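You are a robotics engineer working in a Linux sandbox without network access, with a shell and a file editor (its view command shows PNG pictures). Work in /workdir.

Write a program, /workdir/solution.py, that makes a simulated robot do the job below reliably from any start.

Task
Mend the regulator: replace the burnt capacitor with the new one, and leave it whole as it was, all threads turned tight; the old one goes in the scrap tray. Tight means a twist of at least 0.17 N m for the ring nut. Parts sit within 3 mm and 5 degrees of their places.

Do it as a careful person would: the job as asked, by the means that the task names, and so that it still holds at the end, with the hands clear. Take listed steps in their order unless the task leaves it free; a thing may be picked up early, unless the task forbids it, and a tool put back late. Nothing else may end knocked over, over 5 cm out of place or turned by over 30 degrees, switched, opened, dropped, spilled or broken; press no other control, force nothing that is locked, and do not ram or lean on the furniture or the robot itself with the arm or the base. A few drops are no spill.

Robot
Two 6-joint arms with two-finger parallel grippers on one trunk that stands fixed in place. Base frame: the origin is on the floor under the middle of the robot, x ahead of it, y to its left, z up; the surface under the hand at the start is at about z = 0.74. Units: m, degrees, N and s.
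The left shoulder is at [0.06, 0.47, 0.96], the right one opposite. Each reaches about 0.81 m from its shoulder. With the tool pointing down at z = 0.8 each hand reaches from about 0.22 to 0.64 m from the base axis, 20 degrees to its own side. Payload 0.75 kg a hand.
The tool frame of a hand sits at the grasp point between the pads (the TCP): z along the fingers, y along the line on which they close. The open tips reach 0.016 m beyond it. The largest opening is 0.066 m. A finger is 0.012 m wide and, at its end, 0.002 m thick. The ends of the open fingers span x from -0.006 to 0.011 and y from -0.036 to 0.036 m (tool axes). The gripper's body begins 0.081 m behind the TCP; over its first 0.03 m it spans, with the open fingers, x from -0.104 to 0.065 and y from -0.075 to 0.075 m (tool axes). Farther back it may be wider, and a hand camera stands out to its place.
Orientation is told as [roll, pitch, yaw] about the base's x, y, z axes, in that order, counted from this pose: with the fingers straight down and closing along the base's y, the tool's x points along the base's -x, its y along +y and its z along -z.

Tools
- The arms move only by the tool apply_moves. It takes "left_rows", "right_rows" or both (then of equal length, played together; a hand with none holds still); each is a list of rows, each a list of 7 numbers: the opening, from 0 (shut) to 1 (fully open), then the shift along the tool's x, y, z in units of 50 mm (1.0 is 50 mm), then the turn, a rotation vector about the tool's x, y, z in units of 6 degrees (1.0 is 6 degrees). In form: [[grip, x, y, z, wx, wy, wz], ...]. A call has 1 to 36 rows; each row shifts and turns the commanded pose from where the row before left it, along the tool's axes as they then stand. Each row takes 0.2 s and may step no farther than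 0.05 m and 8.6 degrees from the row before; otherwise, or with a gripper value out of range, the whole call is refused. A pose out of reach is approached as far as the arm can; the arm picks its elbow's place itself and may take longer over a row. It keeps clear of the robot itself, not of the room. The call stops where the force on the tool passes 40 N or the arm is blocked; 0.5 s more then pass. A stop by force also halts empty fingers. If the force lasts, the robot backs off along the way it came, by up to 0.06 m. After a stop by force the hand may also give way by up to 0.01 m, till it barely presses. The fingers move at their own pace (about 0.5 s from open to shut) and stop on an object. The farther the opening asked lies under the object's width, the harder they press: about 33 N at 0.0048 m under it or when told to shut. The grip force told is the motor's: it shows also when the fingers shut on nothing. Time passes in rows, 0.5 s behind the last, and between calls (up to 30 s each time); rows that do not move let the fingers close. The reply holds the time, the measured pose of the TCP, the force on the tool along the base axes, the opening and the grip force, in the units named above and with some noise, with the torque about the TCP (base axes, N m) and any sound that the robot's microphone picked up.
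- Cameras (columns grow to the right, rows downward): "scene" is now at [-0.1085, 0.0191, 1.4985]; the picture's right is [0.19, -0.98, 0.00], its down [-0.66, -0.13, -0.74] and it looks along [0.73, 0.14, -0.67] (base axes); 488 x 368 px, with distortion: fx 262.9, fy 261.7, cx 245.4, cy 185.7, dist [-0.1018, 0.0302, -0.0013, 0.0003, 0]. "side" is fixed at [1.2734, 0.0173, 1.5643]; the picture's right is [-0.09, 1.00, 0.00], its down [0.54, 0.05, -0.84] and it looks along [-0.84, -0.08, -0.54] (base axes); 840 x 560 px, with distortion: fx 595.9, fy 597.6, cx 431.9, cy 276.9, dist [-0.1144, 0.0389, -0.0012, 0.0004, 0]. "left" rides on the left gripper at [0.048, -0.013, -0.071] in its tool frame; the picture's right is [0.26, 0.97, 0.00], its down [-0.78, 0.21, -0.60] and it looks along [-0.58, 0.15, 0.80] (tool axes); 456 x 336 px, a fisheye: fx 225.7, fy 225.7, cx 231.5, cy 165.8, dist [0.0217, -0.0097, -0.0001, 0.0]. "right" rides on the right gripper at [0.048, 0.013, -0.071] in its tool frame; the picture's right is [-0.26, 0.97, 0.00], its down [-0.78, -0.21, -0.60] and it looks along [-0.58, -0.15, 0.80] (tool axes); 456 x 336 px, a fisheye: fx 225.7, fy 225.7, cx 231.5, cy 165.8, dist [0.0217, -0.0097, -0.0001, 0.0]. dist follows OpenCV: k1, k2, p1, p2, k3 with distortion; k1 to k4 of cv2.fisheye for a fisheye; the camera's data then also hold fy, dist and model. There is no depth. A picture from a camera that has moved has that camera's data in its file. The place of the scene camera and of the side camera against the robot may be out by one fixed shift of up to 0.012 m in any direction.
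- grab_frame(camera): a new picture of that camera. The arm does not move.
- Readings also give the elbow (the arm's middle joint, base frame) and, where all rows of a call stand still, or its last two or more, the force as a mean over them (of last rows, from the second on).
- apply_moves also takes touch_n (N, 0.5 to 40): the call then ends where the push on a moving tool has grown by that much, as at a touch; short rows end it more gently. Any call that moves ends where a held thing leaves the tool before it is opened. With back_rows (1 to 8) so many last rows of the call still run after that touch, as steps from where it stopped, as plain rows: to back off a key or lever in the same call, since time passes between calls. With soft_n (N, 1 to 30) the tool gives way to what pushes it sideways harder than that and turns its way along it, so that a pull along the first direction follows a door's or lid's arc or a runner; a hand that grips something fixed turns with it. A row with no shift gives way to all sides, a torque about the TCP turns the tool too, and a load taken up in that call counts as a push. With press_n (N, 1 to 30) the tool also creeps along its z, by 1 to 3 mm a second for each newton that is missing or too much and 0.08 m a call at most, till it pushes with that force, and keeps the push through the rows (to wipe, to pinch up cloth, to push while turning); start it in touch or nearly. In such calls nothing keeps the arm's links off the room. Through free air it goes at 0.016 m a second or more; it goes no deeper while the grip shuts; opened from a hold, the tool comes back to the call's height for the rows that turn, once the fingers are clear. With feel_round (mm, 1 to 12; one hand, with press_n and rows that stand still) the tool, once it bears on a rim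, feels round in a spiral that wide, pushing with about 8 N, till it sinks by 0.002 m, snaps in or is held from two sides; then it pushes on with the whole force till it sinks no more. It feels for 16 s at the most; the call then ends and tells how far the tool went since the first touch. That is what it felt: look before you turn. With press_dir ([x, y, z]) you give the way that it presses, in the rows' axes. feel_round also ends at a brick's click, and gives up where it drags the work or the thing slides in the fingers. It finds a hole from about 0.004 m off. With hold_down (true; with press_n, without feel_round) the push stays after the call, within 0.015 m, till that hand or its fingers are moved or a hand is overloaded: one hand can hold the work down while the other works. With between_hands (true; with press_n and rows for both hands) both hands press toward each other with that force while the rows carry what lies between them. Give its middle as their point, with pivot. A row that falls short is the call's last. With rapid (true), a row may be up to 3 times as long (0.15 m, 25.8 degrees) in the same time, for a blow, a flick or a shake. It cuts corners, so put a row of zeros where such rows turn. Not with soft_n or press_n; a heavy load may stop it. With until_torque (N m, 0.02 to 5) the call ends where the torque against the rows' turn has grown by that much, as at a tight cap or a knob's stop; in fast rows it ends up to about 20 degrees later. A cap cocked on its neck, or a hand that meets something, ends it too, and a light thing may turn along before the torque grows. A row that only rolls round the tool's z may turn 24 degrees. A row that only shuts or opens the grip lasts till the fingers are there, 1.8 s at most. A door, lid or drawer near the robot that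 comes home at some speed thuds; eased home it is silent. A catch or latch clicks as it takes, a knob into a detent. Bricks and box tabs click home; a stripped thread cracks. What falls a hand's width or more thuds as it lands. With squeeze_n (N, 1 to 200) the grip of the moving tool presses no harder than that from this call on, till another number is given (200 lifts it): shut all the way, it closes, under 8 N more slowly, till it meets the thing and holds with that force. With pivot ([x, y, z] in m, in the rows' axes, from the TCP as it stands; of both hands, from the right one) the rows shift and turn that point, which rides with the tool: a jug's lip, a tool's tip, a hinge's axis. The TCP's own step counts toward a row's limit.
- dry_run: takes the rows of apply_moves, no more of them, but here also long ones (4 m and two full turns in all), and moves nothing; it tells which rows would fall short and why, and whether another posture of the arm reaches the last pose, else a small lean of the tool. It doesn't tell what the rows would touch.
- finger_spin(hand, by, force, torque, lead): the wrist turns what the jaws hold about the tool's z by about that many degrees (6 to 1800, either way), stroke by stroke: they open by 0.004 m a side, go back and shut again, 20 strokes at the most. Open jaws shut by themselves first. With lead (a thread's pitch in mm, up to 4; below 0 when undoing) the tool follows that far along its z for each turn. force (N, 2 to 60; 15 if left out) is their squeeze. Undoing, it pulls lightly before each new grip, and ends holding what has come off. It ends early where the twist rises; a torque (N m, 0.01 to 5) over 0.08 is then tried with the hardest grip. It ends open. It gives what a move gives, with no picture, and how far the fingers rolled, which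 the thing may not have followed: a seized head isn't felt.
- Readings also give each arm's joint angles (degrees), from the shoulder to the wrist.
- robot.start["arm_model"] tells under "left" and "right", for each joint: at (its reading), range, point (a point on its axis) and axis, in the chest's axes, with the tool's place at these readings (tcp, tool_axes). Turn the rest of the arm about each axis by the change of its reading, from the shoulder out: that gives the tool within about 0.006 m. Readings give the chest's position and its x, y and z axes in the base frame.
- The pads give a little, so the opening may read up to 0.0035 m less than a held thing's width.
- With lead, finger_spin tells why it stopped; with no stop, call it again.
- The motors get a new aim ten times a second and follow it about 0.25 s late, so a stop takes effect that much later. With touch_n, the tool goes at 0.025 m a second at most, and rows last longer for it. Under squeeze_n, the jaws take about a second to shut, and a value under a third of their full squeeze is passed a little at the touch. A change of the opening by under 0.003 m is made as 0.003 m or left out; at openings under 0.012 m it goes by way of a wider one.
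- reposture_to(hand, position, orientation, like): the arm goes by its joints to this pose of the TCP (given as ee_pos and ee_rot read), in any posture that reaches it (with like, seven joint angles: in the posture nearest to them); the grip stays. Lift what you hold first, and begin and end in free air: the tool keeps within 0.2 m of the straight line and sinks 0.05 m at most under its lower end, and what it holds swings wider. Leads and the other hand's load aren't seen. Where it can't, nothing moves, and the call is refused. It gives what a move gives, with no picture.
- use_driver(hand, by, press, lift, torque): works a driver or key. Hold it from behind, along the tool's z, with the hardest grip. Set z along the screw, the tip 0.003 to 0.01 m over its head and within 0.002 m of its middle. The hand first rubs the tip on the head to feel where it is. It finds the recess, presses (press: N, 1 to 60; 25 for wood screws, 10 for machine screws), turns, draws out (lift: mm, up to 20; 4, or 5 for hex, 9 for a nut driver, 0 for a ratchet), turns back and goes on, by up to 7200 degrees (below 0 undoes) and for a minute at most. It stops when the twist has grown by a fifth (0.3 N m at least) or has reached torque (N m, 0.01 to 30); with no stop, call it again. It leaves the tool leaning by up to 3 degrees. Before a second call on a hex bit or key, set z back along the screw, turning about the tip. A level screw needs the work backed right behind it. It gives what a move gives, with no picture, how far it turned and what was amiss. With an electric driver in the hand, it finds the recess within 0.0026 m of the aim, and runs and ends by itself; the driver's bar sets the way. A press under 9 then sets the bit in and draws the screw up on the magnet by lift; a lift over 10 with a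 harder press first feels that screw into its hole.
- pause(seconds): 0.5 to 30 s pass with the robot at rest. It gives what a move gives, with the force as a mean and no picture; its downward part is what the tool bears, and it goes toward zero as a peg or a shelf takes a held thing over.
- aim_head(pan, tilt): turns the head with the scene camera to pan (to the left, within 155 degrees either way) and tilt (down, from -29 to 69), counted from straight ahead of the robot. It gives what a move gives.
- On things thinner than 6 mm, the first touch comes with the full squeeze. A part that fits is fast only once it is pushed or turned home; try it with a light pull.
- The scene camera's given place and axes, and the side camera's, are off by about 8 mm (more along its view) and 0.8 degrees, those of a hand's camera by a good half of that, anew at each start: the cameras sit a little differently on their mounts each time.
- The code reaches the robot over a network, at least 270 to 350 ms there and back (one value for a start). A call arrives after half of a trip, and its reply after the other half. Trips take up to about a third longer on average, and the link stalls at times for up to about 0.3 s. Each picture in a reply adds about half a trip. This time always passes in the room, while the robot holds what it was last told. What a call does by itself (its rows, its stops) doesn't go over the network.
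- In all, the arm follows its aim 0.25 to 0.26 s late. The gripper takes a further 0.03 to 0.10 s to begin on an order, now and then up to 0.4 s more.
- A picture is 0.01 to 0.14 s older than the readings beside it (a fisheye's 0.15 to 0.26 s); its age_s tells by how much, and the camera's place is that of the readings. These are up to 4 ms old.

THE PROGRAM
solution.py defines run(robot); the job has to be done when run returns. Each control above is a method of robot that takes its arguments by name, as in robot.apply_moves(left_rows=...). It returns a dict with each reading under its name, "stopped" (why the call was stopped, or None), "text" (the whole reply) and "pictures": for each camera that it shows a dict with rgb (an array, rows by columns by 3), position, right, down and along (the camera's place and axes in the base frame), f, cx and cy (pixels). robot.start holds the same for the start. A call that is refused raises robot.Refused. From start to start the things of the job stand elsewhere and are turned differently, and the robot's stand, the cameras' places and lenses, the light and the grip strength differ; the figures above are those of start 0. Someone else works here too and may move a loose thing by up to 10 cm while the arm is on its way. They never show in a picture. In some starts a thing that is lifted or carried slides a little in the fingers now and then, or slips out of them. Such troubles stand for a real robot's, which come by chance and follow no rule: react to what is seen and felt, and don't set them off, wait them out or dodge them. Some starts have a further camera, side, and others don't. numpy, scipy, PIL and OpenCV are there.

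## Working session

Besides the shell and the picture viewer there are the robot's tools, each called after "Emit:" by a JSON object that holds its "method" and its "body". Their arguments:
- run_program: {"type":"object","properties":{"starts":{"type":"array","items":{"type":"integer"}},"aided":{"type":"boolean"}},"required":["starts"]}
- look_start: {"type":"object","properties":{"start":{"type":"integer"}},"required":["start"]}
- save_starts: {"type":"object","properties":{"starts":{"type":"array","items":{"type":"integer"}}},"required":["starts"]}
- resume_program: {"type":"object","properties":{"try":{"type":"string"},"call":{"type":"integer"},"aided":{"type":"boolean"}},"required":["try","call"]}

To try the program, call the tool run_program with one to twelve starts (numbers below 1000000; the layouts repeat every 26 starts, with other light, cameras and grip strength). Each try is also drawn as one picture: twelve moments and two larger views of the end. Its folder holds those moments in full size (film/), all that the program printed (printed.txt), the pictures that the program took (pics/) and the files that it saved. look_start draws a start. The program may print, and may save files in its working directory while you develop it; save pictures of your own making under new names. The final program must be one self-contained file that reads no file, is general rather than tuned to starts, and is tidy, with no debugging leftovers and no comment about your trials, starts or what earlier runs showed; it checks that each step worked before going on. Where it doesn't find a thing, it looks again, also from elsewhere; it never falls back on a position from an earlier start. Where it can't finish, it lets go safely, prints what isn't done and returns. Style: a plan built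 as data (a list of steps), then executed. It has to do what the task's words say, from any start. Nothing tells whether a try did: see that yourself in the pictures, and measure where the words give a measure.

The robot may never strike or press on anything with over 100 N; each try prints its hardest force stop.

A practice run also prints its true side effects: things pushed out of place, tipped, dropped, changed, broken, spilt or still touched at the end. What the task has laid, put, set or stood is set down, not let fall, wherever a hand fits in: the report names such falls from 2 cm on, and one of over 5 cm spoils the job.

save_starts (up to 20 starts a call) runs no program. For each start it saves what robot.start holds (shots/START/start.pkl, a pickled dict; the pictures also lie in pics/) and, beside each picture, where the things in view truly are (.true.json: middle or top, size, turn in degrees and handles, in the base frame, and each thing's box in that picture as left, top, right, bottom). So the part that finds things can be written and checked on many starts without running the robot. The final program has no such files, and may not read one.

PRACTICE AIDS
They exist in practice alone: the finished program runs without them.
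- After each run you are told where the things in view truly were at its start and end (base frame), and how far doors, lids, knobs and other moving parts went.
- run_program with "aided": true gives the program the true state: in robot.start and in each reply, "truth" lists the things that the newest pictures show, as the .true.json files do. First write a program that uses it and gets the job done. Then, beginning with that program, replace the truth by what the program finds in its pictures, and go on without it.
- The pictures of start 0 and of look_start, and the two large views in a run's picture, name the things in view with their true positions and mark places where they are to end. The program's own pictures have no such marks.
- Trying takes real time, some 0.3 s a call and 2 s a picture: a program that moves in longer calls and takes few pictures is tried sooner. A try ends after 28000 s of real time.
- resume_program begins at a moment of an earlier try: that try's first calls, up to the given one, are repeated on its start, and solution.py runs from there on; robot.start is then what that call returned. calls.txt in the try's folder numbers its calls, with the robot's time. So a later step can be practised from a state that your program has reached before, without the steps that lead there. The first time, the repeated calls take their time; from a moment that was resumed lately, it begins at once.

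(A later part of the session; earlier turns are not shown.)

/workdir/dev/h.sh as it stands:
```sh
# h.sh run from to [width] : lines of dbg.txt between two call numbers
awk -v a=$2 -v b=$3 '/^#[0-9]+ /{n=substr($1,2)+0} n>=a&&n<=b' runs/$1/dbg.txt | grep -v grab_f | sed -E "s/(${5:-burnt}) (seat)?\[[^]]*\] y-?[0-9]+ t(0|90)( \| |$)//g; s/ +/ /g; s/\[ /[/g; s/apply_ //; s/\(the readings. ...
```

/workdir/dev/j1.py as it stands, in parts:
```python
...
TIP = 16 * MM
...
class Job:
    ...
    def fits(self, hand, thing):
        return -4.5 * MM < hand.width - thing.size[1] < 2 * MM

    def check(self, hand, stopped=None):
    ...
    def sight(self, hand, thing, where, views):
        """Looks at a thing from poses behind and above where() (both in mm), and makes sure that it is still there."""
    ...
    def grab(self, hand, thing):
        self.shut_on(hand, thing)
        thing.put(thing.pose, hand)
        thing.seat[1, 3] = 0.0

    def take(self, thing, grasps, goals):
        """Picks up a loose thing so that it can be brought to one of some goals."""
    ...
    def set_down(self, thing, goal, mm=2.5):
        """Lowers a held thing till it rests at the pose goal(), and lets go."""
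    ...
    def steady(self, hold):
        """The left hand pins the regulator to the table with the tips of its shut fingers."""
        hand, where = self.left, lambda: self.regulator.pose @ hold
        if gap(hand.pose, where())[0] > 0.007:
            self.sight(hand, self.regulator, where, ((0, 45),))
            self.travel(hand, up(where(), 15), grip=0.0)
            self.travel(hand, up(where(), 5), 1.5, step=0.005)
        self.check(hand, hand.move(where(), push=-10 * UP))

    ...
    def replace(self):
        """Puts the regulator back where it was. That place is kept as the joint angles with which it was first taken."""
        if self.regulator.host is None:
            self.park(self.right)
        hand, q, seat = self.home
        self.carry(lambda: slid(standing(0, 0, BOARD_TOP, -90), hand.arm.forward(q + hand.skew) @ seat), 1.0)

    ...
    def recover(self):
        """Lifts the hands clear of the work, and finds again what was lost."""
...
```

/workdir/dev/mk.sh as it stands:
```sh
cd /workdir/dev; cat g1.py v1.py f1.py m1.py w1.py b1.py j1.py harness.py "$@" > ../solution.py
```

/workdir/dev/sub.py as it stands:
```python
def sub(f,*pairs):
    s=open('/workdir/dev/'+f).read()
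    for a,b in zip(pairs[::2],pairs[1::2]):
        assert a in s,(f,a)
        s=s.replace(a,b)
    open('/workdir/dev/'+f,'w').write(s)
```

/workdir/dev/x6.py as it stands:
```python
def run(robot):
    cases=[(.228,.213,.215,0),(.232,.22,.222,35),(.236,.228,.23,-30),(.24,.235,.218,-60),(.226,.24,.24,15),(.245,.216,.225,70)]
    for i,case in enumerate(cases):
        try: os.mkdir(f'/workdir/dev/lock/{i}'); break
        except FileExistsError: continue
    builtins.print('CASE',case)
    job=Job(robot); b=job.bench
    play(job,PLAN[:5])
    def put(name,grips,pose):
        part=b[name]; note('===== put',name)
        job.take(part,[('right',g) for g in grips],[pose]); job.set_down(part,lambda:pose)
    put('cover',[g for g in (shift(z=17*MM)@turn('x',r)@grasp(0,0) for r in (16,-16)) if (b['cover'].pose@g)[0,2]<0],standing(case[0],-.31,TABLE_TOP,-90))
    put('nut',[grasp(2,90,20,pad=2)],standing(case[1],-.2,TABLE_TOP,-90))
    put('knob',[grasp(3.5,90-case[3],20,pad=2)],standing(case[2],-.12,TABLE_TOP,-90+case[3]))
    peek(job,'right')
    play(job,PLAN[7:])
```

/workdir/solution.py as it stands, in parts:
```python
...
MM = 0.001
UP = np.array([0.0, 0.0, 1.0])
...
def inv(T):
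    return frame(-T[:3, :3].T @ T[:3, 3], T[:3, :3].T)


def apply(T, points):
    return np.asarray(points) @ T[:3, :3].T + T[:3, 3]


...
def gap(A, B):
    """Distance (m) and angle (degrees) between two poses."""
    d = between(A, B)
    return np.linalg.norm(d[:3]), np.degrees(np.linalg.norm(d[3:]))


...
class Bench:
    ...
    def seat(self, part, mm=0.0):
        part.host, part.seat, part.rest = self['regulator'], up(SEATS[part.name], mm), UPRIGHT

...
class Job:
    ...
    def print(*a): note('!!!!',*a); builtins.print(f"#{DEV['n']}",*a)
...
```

```bash
cd /workdir; for s in 0 1 2 3 4 6; do tail -4 runs/045_start$s/dbg.txt | cut -c1-170 | sed -E 's/ +/ /g' | tail -2; done; sh dev/h.sh 045_start0 14 24 200 'cover|knob|nut|new c';  sh dev/h.sh 045_start1 33 56 220 'cover|nut|new c'; grep checkp runs/045_start2/dbg.txt
```

```text
#236 apply_ t=437.1 R4 [ 300.9 -299.7 773. ][-16.3 0.1 -89.8] F[ 4.9 4.2 -6.6] T[-13 28 12] w66.0 g0 
#237 apply_ t=438.8 R1 [ 301. -299.6 773.3][-16.2 0.1 -89.8] F[ 3.8 2.2 -0.3] T[-5 29 -3] w60.5 g33 
#233 apply_ t=426.7 R5 [ 300.8 -301.2 772.5][-15.5 0.1 -89.9] F[2.6 1.1 5.2] T[-17 21 12] w66.0 g0 
#234 apply_ t=428.5 R1 [ 300.3 -301.4 772.2][-15.6 0. -89.9] F[-3.8 -2.1 4.6] T[ 12 -32 -10] w60.5 g33 
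#212 apply_ t=390.1 R5 [ 299.5 -300.4 772.4][-16.1 -0.1 -90.2] F[-4.4 -3.5 4.3] T[-13 20 10] w66.0 g0 
#213 apply_ t=391.6 R1 [ 300.1 -299.5 772.1][-16.1 0.2 -90.2] F[-5.6 -4.2 3.2] T[-10 -21 8] w60.5 g33 
#228 apply_ t=430.4 R5 [ 303.8 -299.1 772.5][-15.8 -0.1 -88.7] F[3.4 2.3 4.5] T[-18 22 10] w66.0 g0 
#229 apply_ t=432.2 R1 [ 303.4 -299.4 772.2][-15.9 -0.1 -88.7] F[3.9 2.8 6.9] T[-7 43 -1] w60.6 g33 
#229 apply_ t=416.2 R4 [ 301.7 -300.3 771.3][-15.9 -0.1 -90.3] F[-7.4 -4.4 3.9] T[-17 26 9] w66.0 g0 
#230 apply_ t=418.0 R1 [ 302.2 -300.1 771.4][-15.9 -0.1 -90.4] F[-5.6 -4.1 4.6] T[ 5 34 1] w60.8 g33 
#222 apply_ t=404.9 R4 [ 299.6 -301.5 771.8][-16. 0. -89.7] F[-4.5 -3.1 -0.8] T[ 7 -31 1] w66.1 g0 
#223 apply_ t=406.6 R1 [ 299.6 -301. 772. ][-16. 0.1 -89.5] F[-1.6 -1.8 -0.7] T[-5 -6 12] w60.5 g33 
#14 t=36.0 L4 [449.6 216.5 795.9][0.2 9.8 89.3] F[7.2 -5. -6.7] T[-4 -32 0] w66.0 g0 
#15 t=37.6 L4 [451.4 215.2 798.3][-0.3 10.2 89.5] F[5.2 -3.1 -7. ] T[11 11 -10] w66.0 g0 
#16 t=39.4 L1 [451.5 215.6 798.7][-0.2 10.1 89.5] F[5.6 -2.7 -0.6] T[8 38 -2] w56.8 g33 
#17 t=42.0 L7 [456.4 213.1 828.9][-1.6 11. 89.3] F[4.1 -3. 0.3] T[21 27 -9] w0.0 g26 STOP stopped in row 7 (left hand): the held thing left the tool; the commanded pose is now the measured o ['stopped
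#18 pause t=43.3 seconds=0.5 
!!!! bring: the regulator slipped out of the fingers
== checkpoint 18 trouble
#19 t=45.5 L7 [456.4 213. 858.8][-1.5 10.7 89.5] F[0.2 -0.5 -7.6] T[-20 -29 8] w0.0 g26 
#20 t=53.4 L29 [432.3 228. 869. ][-0.1 -0.1 -32.8] F[11.7 -7.3 -4.5] T[-26 -23 7] w66.0 g0 
 T: regul [448 213 764] y-90 t0
 look left regulator True {'board': 0.36, 'regul': 0.83} eps [0.4 -0.2 0.2 -0.1 0. -0. ] rel [0.9 2. 0.7 -0.1 -0.1 -0. ] err [7.7 -0.8 -0.3]
#22 t=61.0 L29 [454.7 217.2 897.1][-0. 9.7 88.9] F[6.3 -2.8 -5.2] T[21 34 -11] w66.0 g0 
 T: regul [448 213 764] y-90 t0
 look left regulator True {'board': 0.63, 'regul': 0.94} eps [-0.1 0.1 0.2 0. 0. 0. ] rel [-0.5 -0.7 -0. 0. 0.1 0.1] err [7.9 -1. -0.4]
#24 t=63.9 L5 [456. 214.7 849.9][0.2 10.3 89.8] F[1.8 -0.7 4.9] T[21 33 -11] w66.0 g0 
#33 t=81.0 R6 [319.3 -57.8 812.4][0.3 15.2 -88. ] F[1.3 2.2 5.2] T[-24 13 10] w48.0 g0 
#34 t=82.6 R4 [316.2 -60.8 809.3][-0.4 14.8 -88. ] F[-3.5 -5.6 2.2] T[25 -10 -11] w48.0 g0 
#35 t=84.2 R4 [318.3 -61.1 810.2][-0.3 14.9 -88.1] F[-2.8 -2.7 -5.3] T[19 -13 -4] w48.0 g0 
#36 t=85.8 R4 [319.3 -60.6 810.6][-0.1 15. -88.1] F[2. 2.2 -4.7] T[-11 24 0] w48.0 g0 
#37 t=87.5 R1 [318.6 -59.5 811.1][0.1 15.2 -88.1] F[0.6 1.1 -0.9] T[8 -23 2] w29.0 g33 
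#38 t=91.9 R18 [319.3 -58.5 842. ][0.7 15.3 -88.1] F[0.7 1.1 -10.8] T[17 -11 -10] w29.0 g33 
 T: knob seat[0 0 0] y0 t0 | regul [316 -19 771] y-88 t0
 grip knob 0.72 moved [0.4 -0.1 0.3 0.1 -0. -0.4] seat [1.3 -0.1 19.4]
 look right regulator False {'board': 0.57} eps [-0.1 -0. 0. -0. 0. 0. ] rel [0.1 -0. 0.3 -0.1 0.1 0. ] err [1.6 -4.6 -0.1]
#40 t=95.8 R11 [317.8 -60.3 811.1][0.2 15. -88.1] F[-0.3 -1.5 9.9] T[-30 7 15] w29.0 g33 
!!!! remove knob: the knob has not come free
== checkpoint 40 trouble
#41 t=97.0 R2 [317.9 -60.7 811.3][-0. 15.1 -87.8] F[-4. -3.6 -3.7] T[2 -32 4] w29.0 g33 
#42 t=98.0 R1 [318.3 -60.4 811.5][-0. 15.3 -88. ] F[-0.2 0.8 -2.3] T[-21 11 12] w43.0 g0 
#43 t=100.3 R7 [319.9 -58.7 844.9][0.1 15.5 -88.1] F[0. 1.1 -7.6] T[26 -11 -10] w43.0 g0 
#44 t=102.5 L7 [309.5 -2.3 795.9][2.5 44.7 92.8] F[6.7 -8.9 -10. ] T[10 -15 26] w66.0 g0 
#45 t=104.5 L5 [318. -12. 839.1][0.1 47.9 92.3] F[1.2 0.7 -7.8] T[-14 23 -10] w66.0 g0 
 T: knob seat[0 0 0] y0 t0 | regul [314 -22 740] y-88 t0
 look left regulator True {'board': 0.53, 'regul': 0.75, 'new c': 0.54} eps [0.9 -0.2 -0.3 0. -0.1 -0. ] rel [2.1 3.8 -0.2 0.4 -0.2 -0.8] err [1.7 -0.2 0.3]
#47 t=107.3 L5 [317.2 -12.8 806.1][0.2 48.1 92.6] F[1. -1.8 4.4] T[0 3 -16] w0.0 g23 
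#48 t=109.2 L5 [314.5 -14. 798.8][0.2 48.2 92.5] F[1.9 -1.3 4.2] T[-9 9 -27] w0.0 g24 
#49 t=112.1 L10 [314.1 -14.7 793.9][0.6 48.2 92.7] F[-2.1 1.2 21.1] T[1 -20 10] w0.0 g23 
#50 t=113.9 R5 [316.4 -68.4 878.4][0.1 15. -87.6] F[6.9 10.8 -3.4] T[15 -25 -3] w66.0 g0 
 T: knob seat[0 0 0] y0 t0 | regul [314 -22 740] y-88 t0
 look right regulator True {'board': 0.8, 'tray': 0.4, 'regul': 0.87} eps [-0.2 0.2 -0.1 -0.1 0. -0. ] rel [-1.5 -0.3 -0.1 -0. -0.1 -0.2] err [1.7 -1.3 0.4]
#52 t=116.7 R5 [316.3 -61.4 830.6][-0.1 14.6 -87.5] F[1.4 2. 4.4] T[-20 10 12] w66.0 g0 
 T: knob seat[0 0 0] y0 t0 | regul [314 -22 740] y-88 t0
 look right regulator True {'board': 0.83, 'regul': 0.78} eps [-0.1 0. 0.1 -0.1 -0. -0. ] rel [0.1 0.3 0.2 0. -0. -0.1] err [1.6 -1.4 0.4]
#54 t=119.4 R5 [315.9 -60. 811. ][-0.5 14.6 -87.5] F[1.6 1.9 4.6] T[-25 9 15] w48.0 g0 
#55 t=121.1 R4 [316.8 -60.2 809.5][0. 15. -87.6] F[6.3 8.4 -5.3] T[-4 16 -3] w48.0 g0 
#56 t=122.7 R4 [317. -59.9 811.3][0.2 14.9 -87.7] F[0.6 -0.7 -8.9] T[18 -11 -9] w48.0 g0 
== checkpoint 6 survey
== checkpoint 20 bring
== checkpoint 42 removeknob
== checkpoint 186 removenut
== checkpoint 206 removecove
```

```bash
cd /workdir/dev; python - <<'E'
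from sub import sub
sub('j1.py', "        return -4.5 * MM < hand.width - thing.size[1] < 2 * MM\n", "        return -4.5 * MM < hand.width - thing.size[1] < max(2 * MM, 0.07 * thing.size[1])\n",
"        thing.seat[1, 3] = 0.0\n", "        thing.seat[1, 3] -= apply(thing.seat, apply(inv(thing.seat), TIP * UP) * UP)[1]\n",
"        if gap(hand.pose, where())[0] > 0.007:\n            self.sight(hand, self.regulator, where, ((0, 45),))", "        if hand.grip or gap(hand.pose, where())[0] > 0.007:\n            self.sight(hand, self.regulator, where, ((0, 45),))")
E
cd ..; python - <<'E'
import re
s=open('/workdir/dev/x6.py').read()
s=s.replace("        job.take(part,[('right',g) for g in grips],[pose]); job.set_down(part,lambda:pose)\n","        try: job.take(part,[('right',g) for g in grips],[pose]); job.set_down(part,lambda:pose)\n        except Trouble as e: print('put',name,e); job.recover()\n")
open('/workdir/dev/x6.py','w').write(s)
E
rm -rf dev/lock; mkdir dev/lock; sh dev/mk.sh x6.py; python -c "import ast;ast.parse(open('solution.py').read())"
```

```text
(no output)
```

Emit:
{"method": "run_program", "body": {"starts": [0,1,2,3,4,6], "aided": true}}

```text
start 0: the program ran to its end; ended at 919 s after 511 calls; force stops 0; side effects: none; picture: runs/046_start0/film.png
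truly, at the start (base frame, m): regulator cover middle [0.442, 0.215, 0.79], turned -90.0 degrees; new capacitor middle [0.427, 0.075, 0.781], turned -90.0 degrees; ring nut middle [0.442, 0.185, 0.81], turned -90.0 degrees; speed knob middle [0.442, 0.185, 0.825], turned -90.0 degrees; scrap tray top [0.442, -0.02, 0.768], turned -90.0 degrees; scrap tray middle [0.442, -0.02, 0.776], turned -90.0 degrees; regulator base middle [0.442, 0.215, 0.795], turned -90.0 degrees; brown job board middle [0.527, 0.215, 0.755], turned -90.0 degrees
truly, at the end (base frame, m): regulator cover middle [0.441, 0.215, 0.79], turned -90.0 degrees; new capacitor middle [0.427, 0.075, 0.781], turned -90.0 degrees; ring nut middle [0.441, 0.185, 0.81], turned -62.0 degrees; speed knob middle [0.441, 0.185, 0.825], turned -91.0 degrees; scrap tray top [0.442, -0.02, 0.768], turned -90.0 degrees; regulator base middle [0.441, 0.215, 0.795], turned -90.0 degrees; brown job board middle [0.527, 0.215, 0.755], turned -90.0 degrees; scrap tray middle [0.442, -0.02, 0.776], turned -90.0 degrees
CASE (0.24, 0.235, 0.218, -60)
#251 put knob no hand can take the knob where it lies

start 1: the program ran to its end; ended at 806 s after 540 calls; force stops 0; side effects: regulator base was pushed out of place; picture: runs/046_start1/film.png
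truly, at the start (base frame, m): regulator cover middle [0.442, 0.015, 0.79], turned -90.0 degrees; new capacitor middle [0.427, -0.125, 0.781], turned -90.0 degrees; ring nut middle [0.442, -0.015, 0.81], turned -90.0 degrees; speed knob middle [0.442, -0.015, 0.825], turned -90.0 degrees; scrap tray top [0.442, -0.22, 0.768], turned -90.0 degrees; scrap tray middle [0.442, -0.22, 0.776], turned -90.0 degrees; regulator base middle [0.442, 0.015, 0.795], turned -90.0 degrees; brown job board middle [0.527, 0.015, 0.755], turned -90.0 degrees
truly, at the end (base frame, m): regulator cover middle [0.232, -0.303, 0.755], turned -90.0 degrees; new capacitor middle [0.427, -0.125, 0.781], turned -90.0 degrees; ring nut middle [0.246, -0.194, 0.744], turned -59.0 degrees; speed knob middle [0.246, -0.112, 0.748], turned -76.0 degrees; burnt capacitor middle [0.318, -0.006, 0.761], turned -89.0 degrees; scrap tray top [0.442, -0.22, 0.768], turned -90.0 degrees; scrap tray middle [0.442, -0.22, 0.776], turned -90.0 degrees; regulator base middle [0.318, -0.028, 0.771], turned -89.0 degrees; folded blue shorts middle [0.408, -0.35, 0.498], turned -89.0 degrees; plywood board middle [0.412, -0.345, 0.469], turned -90.0 degrees; brown job board middle [0.527, 0.015, 0.755], turned -90.0 degrees
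CASE (0.226, 0.24, 0.24, 15)
#288 refit cover: the fingers missed the cover
#316 refit cover: the fingers missed the cover
#344 refit cover: the fingers missed the cover
#372 refit cover: the fingers missed the cover
#400 refit cover: the fingers missed the cover
#428 refit cover: the fingers missed the cover
#456 refit cover: the fingers missed the cover
#484 refit cover: the fingers missed the cover
#512 refit cover: the fingers missed the cover
#540 refit cover: the fingers missed the cover
#540 NOT DONE ('refit', 'cover')

start 2: the program ran to its end; ended at 990 s after 528 calls; force stops 0; side effects: none; picture: runs/046_start2/film.png
truly, at the start (base frame, m): regulator cover middle [0.492, 0.165, 0.79], turned -90.0 degrees; new capacitor middle [0.477, 0.025, 0.781], turned -90.0 degrees; ring nut middle [0.492, 0.135, 0.81], turned -90.0 degrees; speed knob middle [0.492, 0.135, 0.825], turned -90.0 degrees; scrap tray top [0.492, -0.07, 0.768], turned -90.0 degrees; scrap tray middle [0.492, -0.07, 0.776], turned -90.0 degrees; regulator base middle [0.492, 0.165, 0.795], turned -90.0 degrees; brown job board middle [0.577, 0.165, 0.755], turned -90.0 degrees
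truly, at the end (base frame, m): regulator cover middle [0.491, 0.166, 0.79], turned -90.0 degrees; new capacitor middle [0.477, 0.025, 0.781], turned -90.0 degrees; speed knob middle [0.491, 0.136, 0.825], turned -90.0 degrees; scrap tray top [0.492, -0.07, 0.768], turned -90.0 degrees; regulator base middle [0.49, 0.166, 0.795], turned -90.0 degrees; scrap tray middle [0.492, -0.07, 0.776], turned -90.0 degrees; brown job board middle [0.577, 0.165, 0.755], turned -90.0 degrees
CASE (0.236, 0.228, 0.23, -30)
#313 refit nut: the regulator is not where it was

start 3: the program ran to its end; ended at 1064 s after 573 calls; force stops 0; side effects: none; picture: runs/046_start3/film.png
truly, at the start (base frame, m): regulator cover middle [0.492, 0.115, 0.79], turned -90.0 degrees; new capacitor middle [0.477, -0.025, 0.781], turned -90.0 degrees; speed knob middle [0.492, 0.085, 0.825], turned -90.0 degrees; scrap tray top [0.492, -0.12, 0.768], turned -90.0 degrees; scrap tray middle [0.492, -0.12, 0.776], turned -90.0 degrees; regulator base middle [0.492, 0.115, 0.795], turned -90.0 degrees; brown job board middle [0.577, 0.115, 0.755], turned -90.0 degrees
truly, at the end (base frame, m): regulator cover middle [0.492, 0.115, 0.79], turned -91.0 degrees; new capacitor middle [0.477, -0.025, 0.781], turned -90.0 degrees; speed knob middle [0.491, 0.085, 0.825], turned -91.0 degrees; scrap tray top [0.492, -0.12, 0.768], turned -90.0 degrees; scrap tray middle [0.492, -0.12, 0.776], turned -90.0 degrees; regulator base middle [0.492, 0.115, 0.795], turned -91.0 degrees
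CASE (0.245, 0.216, 0.225, 70)
#312 refit nut: the fingers missed the nut
#331 refit nut: the fingers missed the nut
#378 fasten: the regulator did not stay in place

start 4: the program ran to its end; ended at 1061 s after 620 calls; force stops 0; side effects: none; picture: runs/046_start4/film.png
truly, at the start (base frame, m): regulator cover middle [0.442, 0.115, 0.79], turned -90.0 degrees; new capacitor middle [0.427, -0.025, 0.781], turned -90.0 degrees; speed knob middle [0.442, 0.085, 0.825], turned -90.0 degrees; scrap tray top [0.442, -0.12, 0.768], turned -90.0 degrees; scrap tray middle [0.442, -0.12, 0.776], turned -90.0 degrees; regulator base middle [0.442, 0.115, 0.795], turned -90.0 degrees; brown job board middle [0.527, 0.115, 0.755], turned -90.0 degrees
truly, at the end (base frame, m): regulator cover middle [0.443, 0.114, 0.79], turned -91.0 degrees; new capacitor middle [0.427, -0.025, 0.781], turned -90.0 degrees; speed knob middle [0.442, 0.084, 0.825], turned -91.0 degrees; scrap tray top [0.442, -0.12, 0.768], turned -90.0 degrees; scrap tray middle [0.442, -0.12, 0.776], turned -90.0 degrees; regulator base middle [0.443, 0.114, 0.795], turned -90.0 degrees; brown job board middle [0.527, 0.115, 0.755], turned -90.0 degrees
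CASE (0.232, 0.22, 0.222, 35)
#297 refit cover: the fingers missed the cover
#319 refit cover: the fingers missed the cover
#344 refit cover: the fingers missed the cover
#373 refit cover: the fingers missed the cover

start 6: the program ran to its end; ended at 817 s after 544 calls; force stops 0; side effects: regulator base was pushed out of place; picture: runs/046_start6/film.png
truly, at the start (base frame, m): regulator cover middle [0.542, 0.215, 0.79], turned -90.0 degrees; new capacitor middle [0.527, 0.075, 0.781], turned -90.0 degrees; ring nut middle [0.542, 0.185, 0.81], turned -90.0 degrees; speed knob middle [0.542, 0.185, 0.825], turned -90.0 degrees; scrap tray top [0.542, -0.02, 0.768], turned -90.0 degrees; scrap tray middle [0.542, -0.02, 0.776], turned -90.0 degrees; regulator base middle [0.542, 0.215, 0.795], turned -90.0 degrees; brown job board middle [0.627, 0.215, 0.755], turned -90.0 degrees
truly, at the end (base frame, m): regulator cover middle [0.236, -0.305, 0.755], turned -89.0 degrees; new capacitor middle [0.527, 0.075, 0.781], turned -90.0 degrees; ring nut middle [0.217, -0.197, 0.744], turned -53.0 degrees; speed knob middle [0.217, -0.118, 0.748], turned -89.0 degrees; burnt capacitor middle [0.307, -0.008, 0.761], turned -91.0 degrees; scrap tray top [0.542, -0.02, 0.768], turned -90.0 degrees; regulator base middle [0.307, -0.03, 0.771], turned -91.0 degrees; scrap tray middle [0.542, -0.02, 0.776], turned -90.0 degrees; brown job board middle [0.627, 0.215, 0.755], turned -90.0 degrees
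CASE (0.228, 0.213, 0.215, 0)
#292 refit cover: the fingers missed the cover
#320 refit cover: the fingers missed the cover
#348 refit cover: the fingers missed the cover
#376 refit cover: the fingers missed the cover
#404 refit cover: the fingers missed the cover
#432 refit cover: the fingers missed the cover
#460 refit cover: the fingers missed the cover
#488 refit cover: the fingers missed the cover
#516 refit cover: the fingers missed the cover
#544 refit cover: the fingers missed the cover
#544 NOT DONE ('refit', 'cover')
```

```bash
cd /workdir; sh dev/h.sh 046_start1 262 290 330 'knob|nut|new c|burnt' | cut -c1-330; grep "^#.*dry_" runs/046_start1/dbg.txt | head -8 | cut -c1-400
```

```text
#262 dry_ru t=None ['every row is in reach']
#263 dry_ru t=None ['every row is in reach']
#264 t=479.3 R24 [229. -307.2 844.6][0.1 0.5 -89.9] F[6.6 6.4 -3.7] T[5 4 -6] w65.8 g0 
 T: cover [232 -303 740] y-90 t0 | regul [318 -28 740] y-89 t0
 look right cover True {'board': 0.83, 'cover': 0.87} eps [-0.3 -0.3 0.9 -0.1 0. 0. ] rel [1. -0.8 1.3 0.1 -0.2 -0.1] err [-2.5 -4.2 -0.1]
#266 t=481.3 R5 [229.1 -308. 807.6][-0.1 0. -89.9] F[0.1 1.9 4.4] T[-6 22 -8] w65.8 g0 ["right hand out of reach, approached as far as the arm can: row 3 (row 3: the arm would meet the robot's body; short by 0.014 m and 0.0 degrees)"]
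 T: cover [232 -303 740] y-90 t0 | regul [318 -28 740] y-89 t0
 look right cover True {'cover': 0.86} eps [-0. -0.3 0.9 -0.1 -0. -0. ] rel [0.7 0.2 0. 0. -0. -0.1] err [-2.4 -3.7 -0. ]
#268 t=483.1 R4 [229.2 -308.4 807.4][-0.1 -0.1 -89.9] F[1.8 1.4 4.1] T[-9 23 -10] w65.8 g0 ["right hand out of reach, approached as far as the arm can: row 2 (row 2: the arm would meet the robot's body; short by 0.014 m and 0.0 degrees)"]
#269 t=484.4 R4 [229. -308.6 807.2][-0.1 -0.1 -89.9] F[0.5 1.8 4.6] T[-7 20 -6] w65.8 g0 ["right hand out of reach, approached as far as the arm can: row 2 (row 2: the arm would meet the robot's body; short by 0.015 m and 0.0 degrees)"]
#270 t=485.6 R4 [228.8 -308.8 807.5][-0.1 -0.1 -89.9] F[0.7 1.4 5.2] T[-9 17 -6] w65.8 g0 ["right hand out of reach, approached as far as the arm can: row 2 (row 2: the arm would meet the robot's body; short by 0.014 m and 0.0 degrees)"]
#271 t=486.8 R4 [228.7 -308.9 807.3][-0.2 -0.2 -89.9] F[0.3 0.4 4.6] T[-12 20 -6] w65.8 g0 ["right hand out of reach, approached as far as the arm can: row 2 (row 2: the arm would meet the robot's body; short by 0.015 m and 0.0 degrees)"]
#272 t=488.0 R4 [228.5 -309.1 807. ][-0.2 -0.2 -89.9] F[-0.1 -0.2 6. ] T[-9 22 -2] w65.8 g0 ["right hand out of reach, approached as far as the arm can: row 2 (row 2: the arm would meet the robot's body; short by 0.014 m and 0.0 degrees)"]
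#273 t=489.3 R4 [228.7 -309.3 806.6][-0.2 -0.2 -89.9] F[0.1 0.3 4. ] T[-14 19 -6] w65.8 g0 ["right hand out of reach, approached as far as the arm can: row 2 (row 2: the arm would meet the robot's body; short by 0.014 m and 0.0 degrees)"]
#274 t=490.5 R4 [228.6 -309.4 806.5][-0.2 -0.2 -90. ] F[0.1 0.7 4.7] T[-9 15 -4] w65.8 g0 ["right hand out of reach, approached as far as the arm can: row 2 (row 2: the arm would meet the robot's body; short by 0.014 m and 0.0 degrees)"]
#275 t=491.8 R4 [228.5 -309.4 806.4][-0.2 -0.2 -90. ] F[-1.4 0.1 4.5] T[-9 18 -7] w65.8 g0 ["right hand out of reach, approached as far as the arm can: row 2 (row 2: the arm would meet the robot's body; short by 0.014 m and 0.0 degrees)"]
#276 t=493.0 R4 [228.5 -309.5 806.3][-0.2 -0.2 -90. ] F[-0.8 -0.2 2.7] T[-8 14 -2] w65.8 g0 ["right hand out of reach, approached as far as the arm can: row 2 (row 2: the arm would meet the robot's body; short by 0.014 m and 0.0 degrees)"]
#277 t=494.2 R4 [228.4 -309.6 806.3][-0.2 -0.3 -90. ] F[-0.6 0. 3.6] T[-8 18 -5] w65.8 g0 ["right hand out of reach, approached as far as the arm can: row 2 (row 2: the arm would meet the robot's body; short by 0.014 m and 0.0 degrees)"]
#278 t=495.4 R7 [228.4 -309.6 806.2][-0.2 -0.3 -90. ] F[-0.3 0.6 2.8] T[-9 17 -6] w65.8 g0 ["right hand out of reach, approached as far as the arm can: row 2 (row 2: the arm would meet the robot's body; short by 0.009 m and 0.0 degrees)"]
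#279 t=496.6 R7 [228.3 -309.7 806.1][-0.2 -0.3 -90. ] F[-0.4 -0.2 3. ] T[-6 12 -4] w65.8 g0 ["right hand out of reach, approached as far as the arm can: row 2 (row 2: the arm would meet the robot's body; short by 0.009 m and 0.0 degrees)"]
#280 t=497.9 R7 [228.3 -309.8 806.1][-0.2 -0.3 -90. ] F[-1.1 0.3 3.6] T[-5 12 -2] w65.8 g0 ["right hand out of reach, approached as far as the arm can: row 2 (row 2: the arm would meet the robot's body; short by 0.009 m and 0.0 degrees)"]
#281 t=499.2 R7 [228.1 -309.9 806.1][-0.3 -0.3 -90. ] F[-0.8 -0.7 3.9] T[-7 15 -3] w65.8 g0 ["right hand out of reach, approached as far as the arm can: row 2 (row 2: the arm would meet the robot's body; short by 0.009 m and 0.0 degrees)"]
#282 t=500.4 R7 [228. -310. 806.1][-0.3 -0.3 -90. ] F[-0.8 -1.3 2.7] T[-6 11 -6] w65.8 g0 ["right hand out of reach, approached as far as the arm can: row 2 (row 2: the arm would meet the robot's body; short by 0.009 m and 0.0 degrees)"]
#283 t=501.6 R7 [228. -310. 806.][-0.3 -0.3 -90. ] F[-0.6 -1. 2.1] T[-2 8 -6] w65.8 g0 ["right hand out of reach, approached as far as the arm can: row 2 (row 2: the arm would meet the robot's body; short by 0.009 m and 0.0 degrees)"]
#284 t=502.8 R7 [228. -310. 806.][-0.3 -0.3 -90. ] F[0.3 -0.6 3.2] T[-3 8 -2] w65.8 g0 ["right hand out of reach, approached as far as the arm can: row 2 (row 2: the arm would meet the robot's body; short by 0.009 m and 0.0 degrees)"]
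#285 t=504.1 R7 [228. -310.1 805.9][-0.3 -0.3 -90. ] F[-0.8 0. 2.4] T[-2 7 0] w65.8 g0 ["right hand out of reach, approached as far as the arm can: row 2 (row 2: the arm would meet the robot's body; short by 0.009 m and 0.0 degrees)"]
#286 t=505.4 R7 [227.9 -310.1 805.9][-0.3 -0.3 -90. ] F[-0.9 0.4 3. ] T[-1 12 4] w65.8 g0 ["right hand out of reach, approached as far as the arm can: row 2 (row 2: the arm would meet the robot's body; short by 0.009 m and 0.0 degrees)"]
#287 t=506.6 R7 [227.9 -310.1 805.9][-0.3 -0.3 -90. ] F[-1. -0.5 2.1] T[-4 11 3] w65.8 g0 ["right hand out of reach, approached as far as the arm can: row 2 (row 2: the arm would meet the robot's body; short by 0.009 m and 0.0 degrees)"]
#288 t=508.2 R1 [228.5 -309.9 805.8][-0.1 -0.2 -90. ] F[-1.1 -0.8 2.1] T[14 -17 -2] w0.0 g23 
!!!! refit cover: the fingers missed the cover
== checkpoint 288 trouble
#289 dry_ru t=None ['every row is in reach']
#290 dry_ru t=None ['every row is in reach']
#262 dry_ru t=None   ['every row is in reach']
#263 dry_ru t=None   ['every row is in reach']
#289 dry_ru t=None   ['every row is in reach']
#290 dry_ru t=None   ['every row is in reach']
#317 dry_ru t=None   ['every row is in reach']
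#318 dry_ru t=None   ['every row is in reach']
#345 dry_ru t=None   ['every row is in reach']
#346 dry_ru t=None   ['every row is in reach']
```

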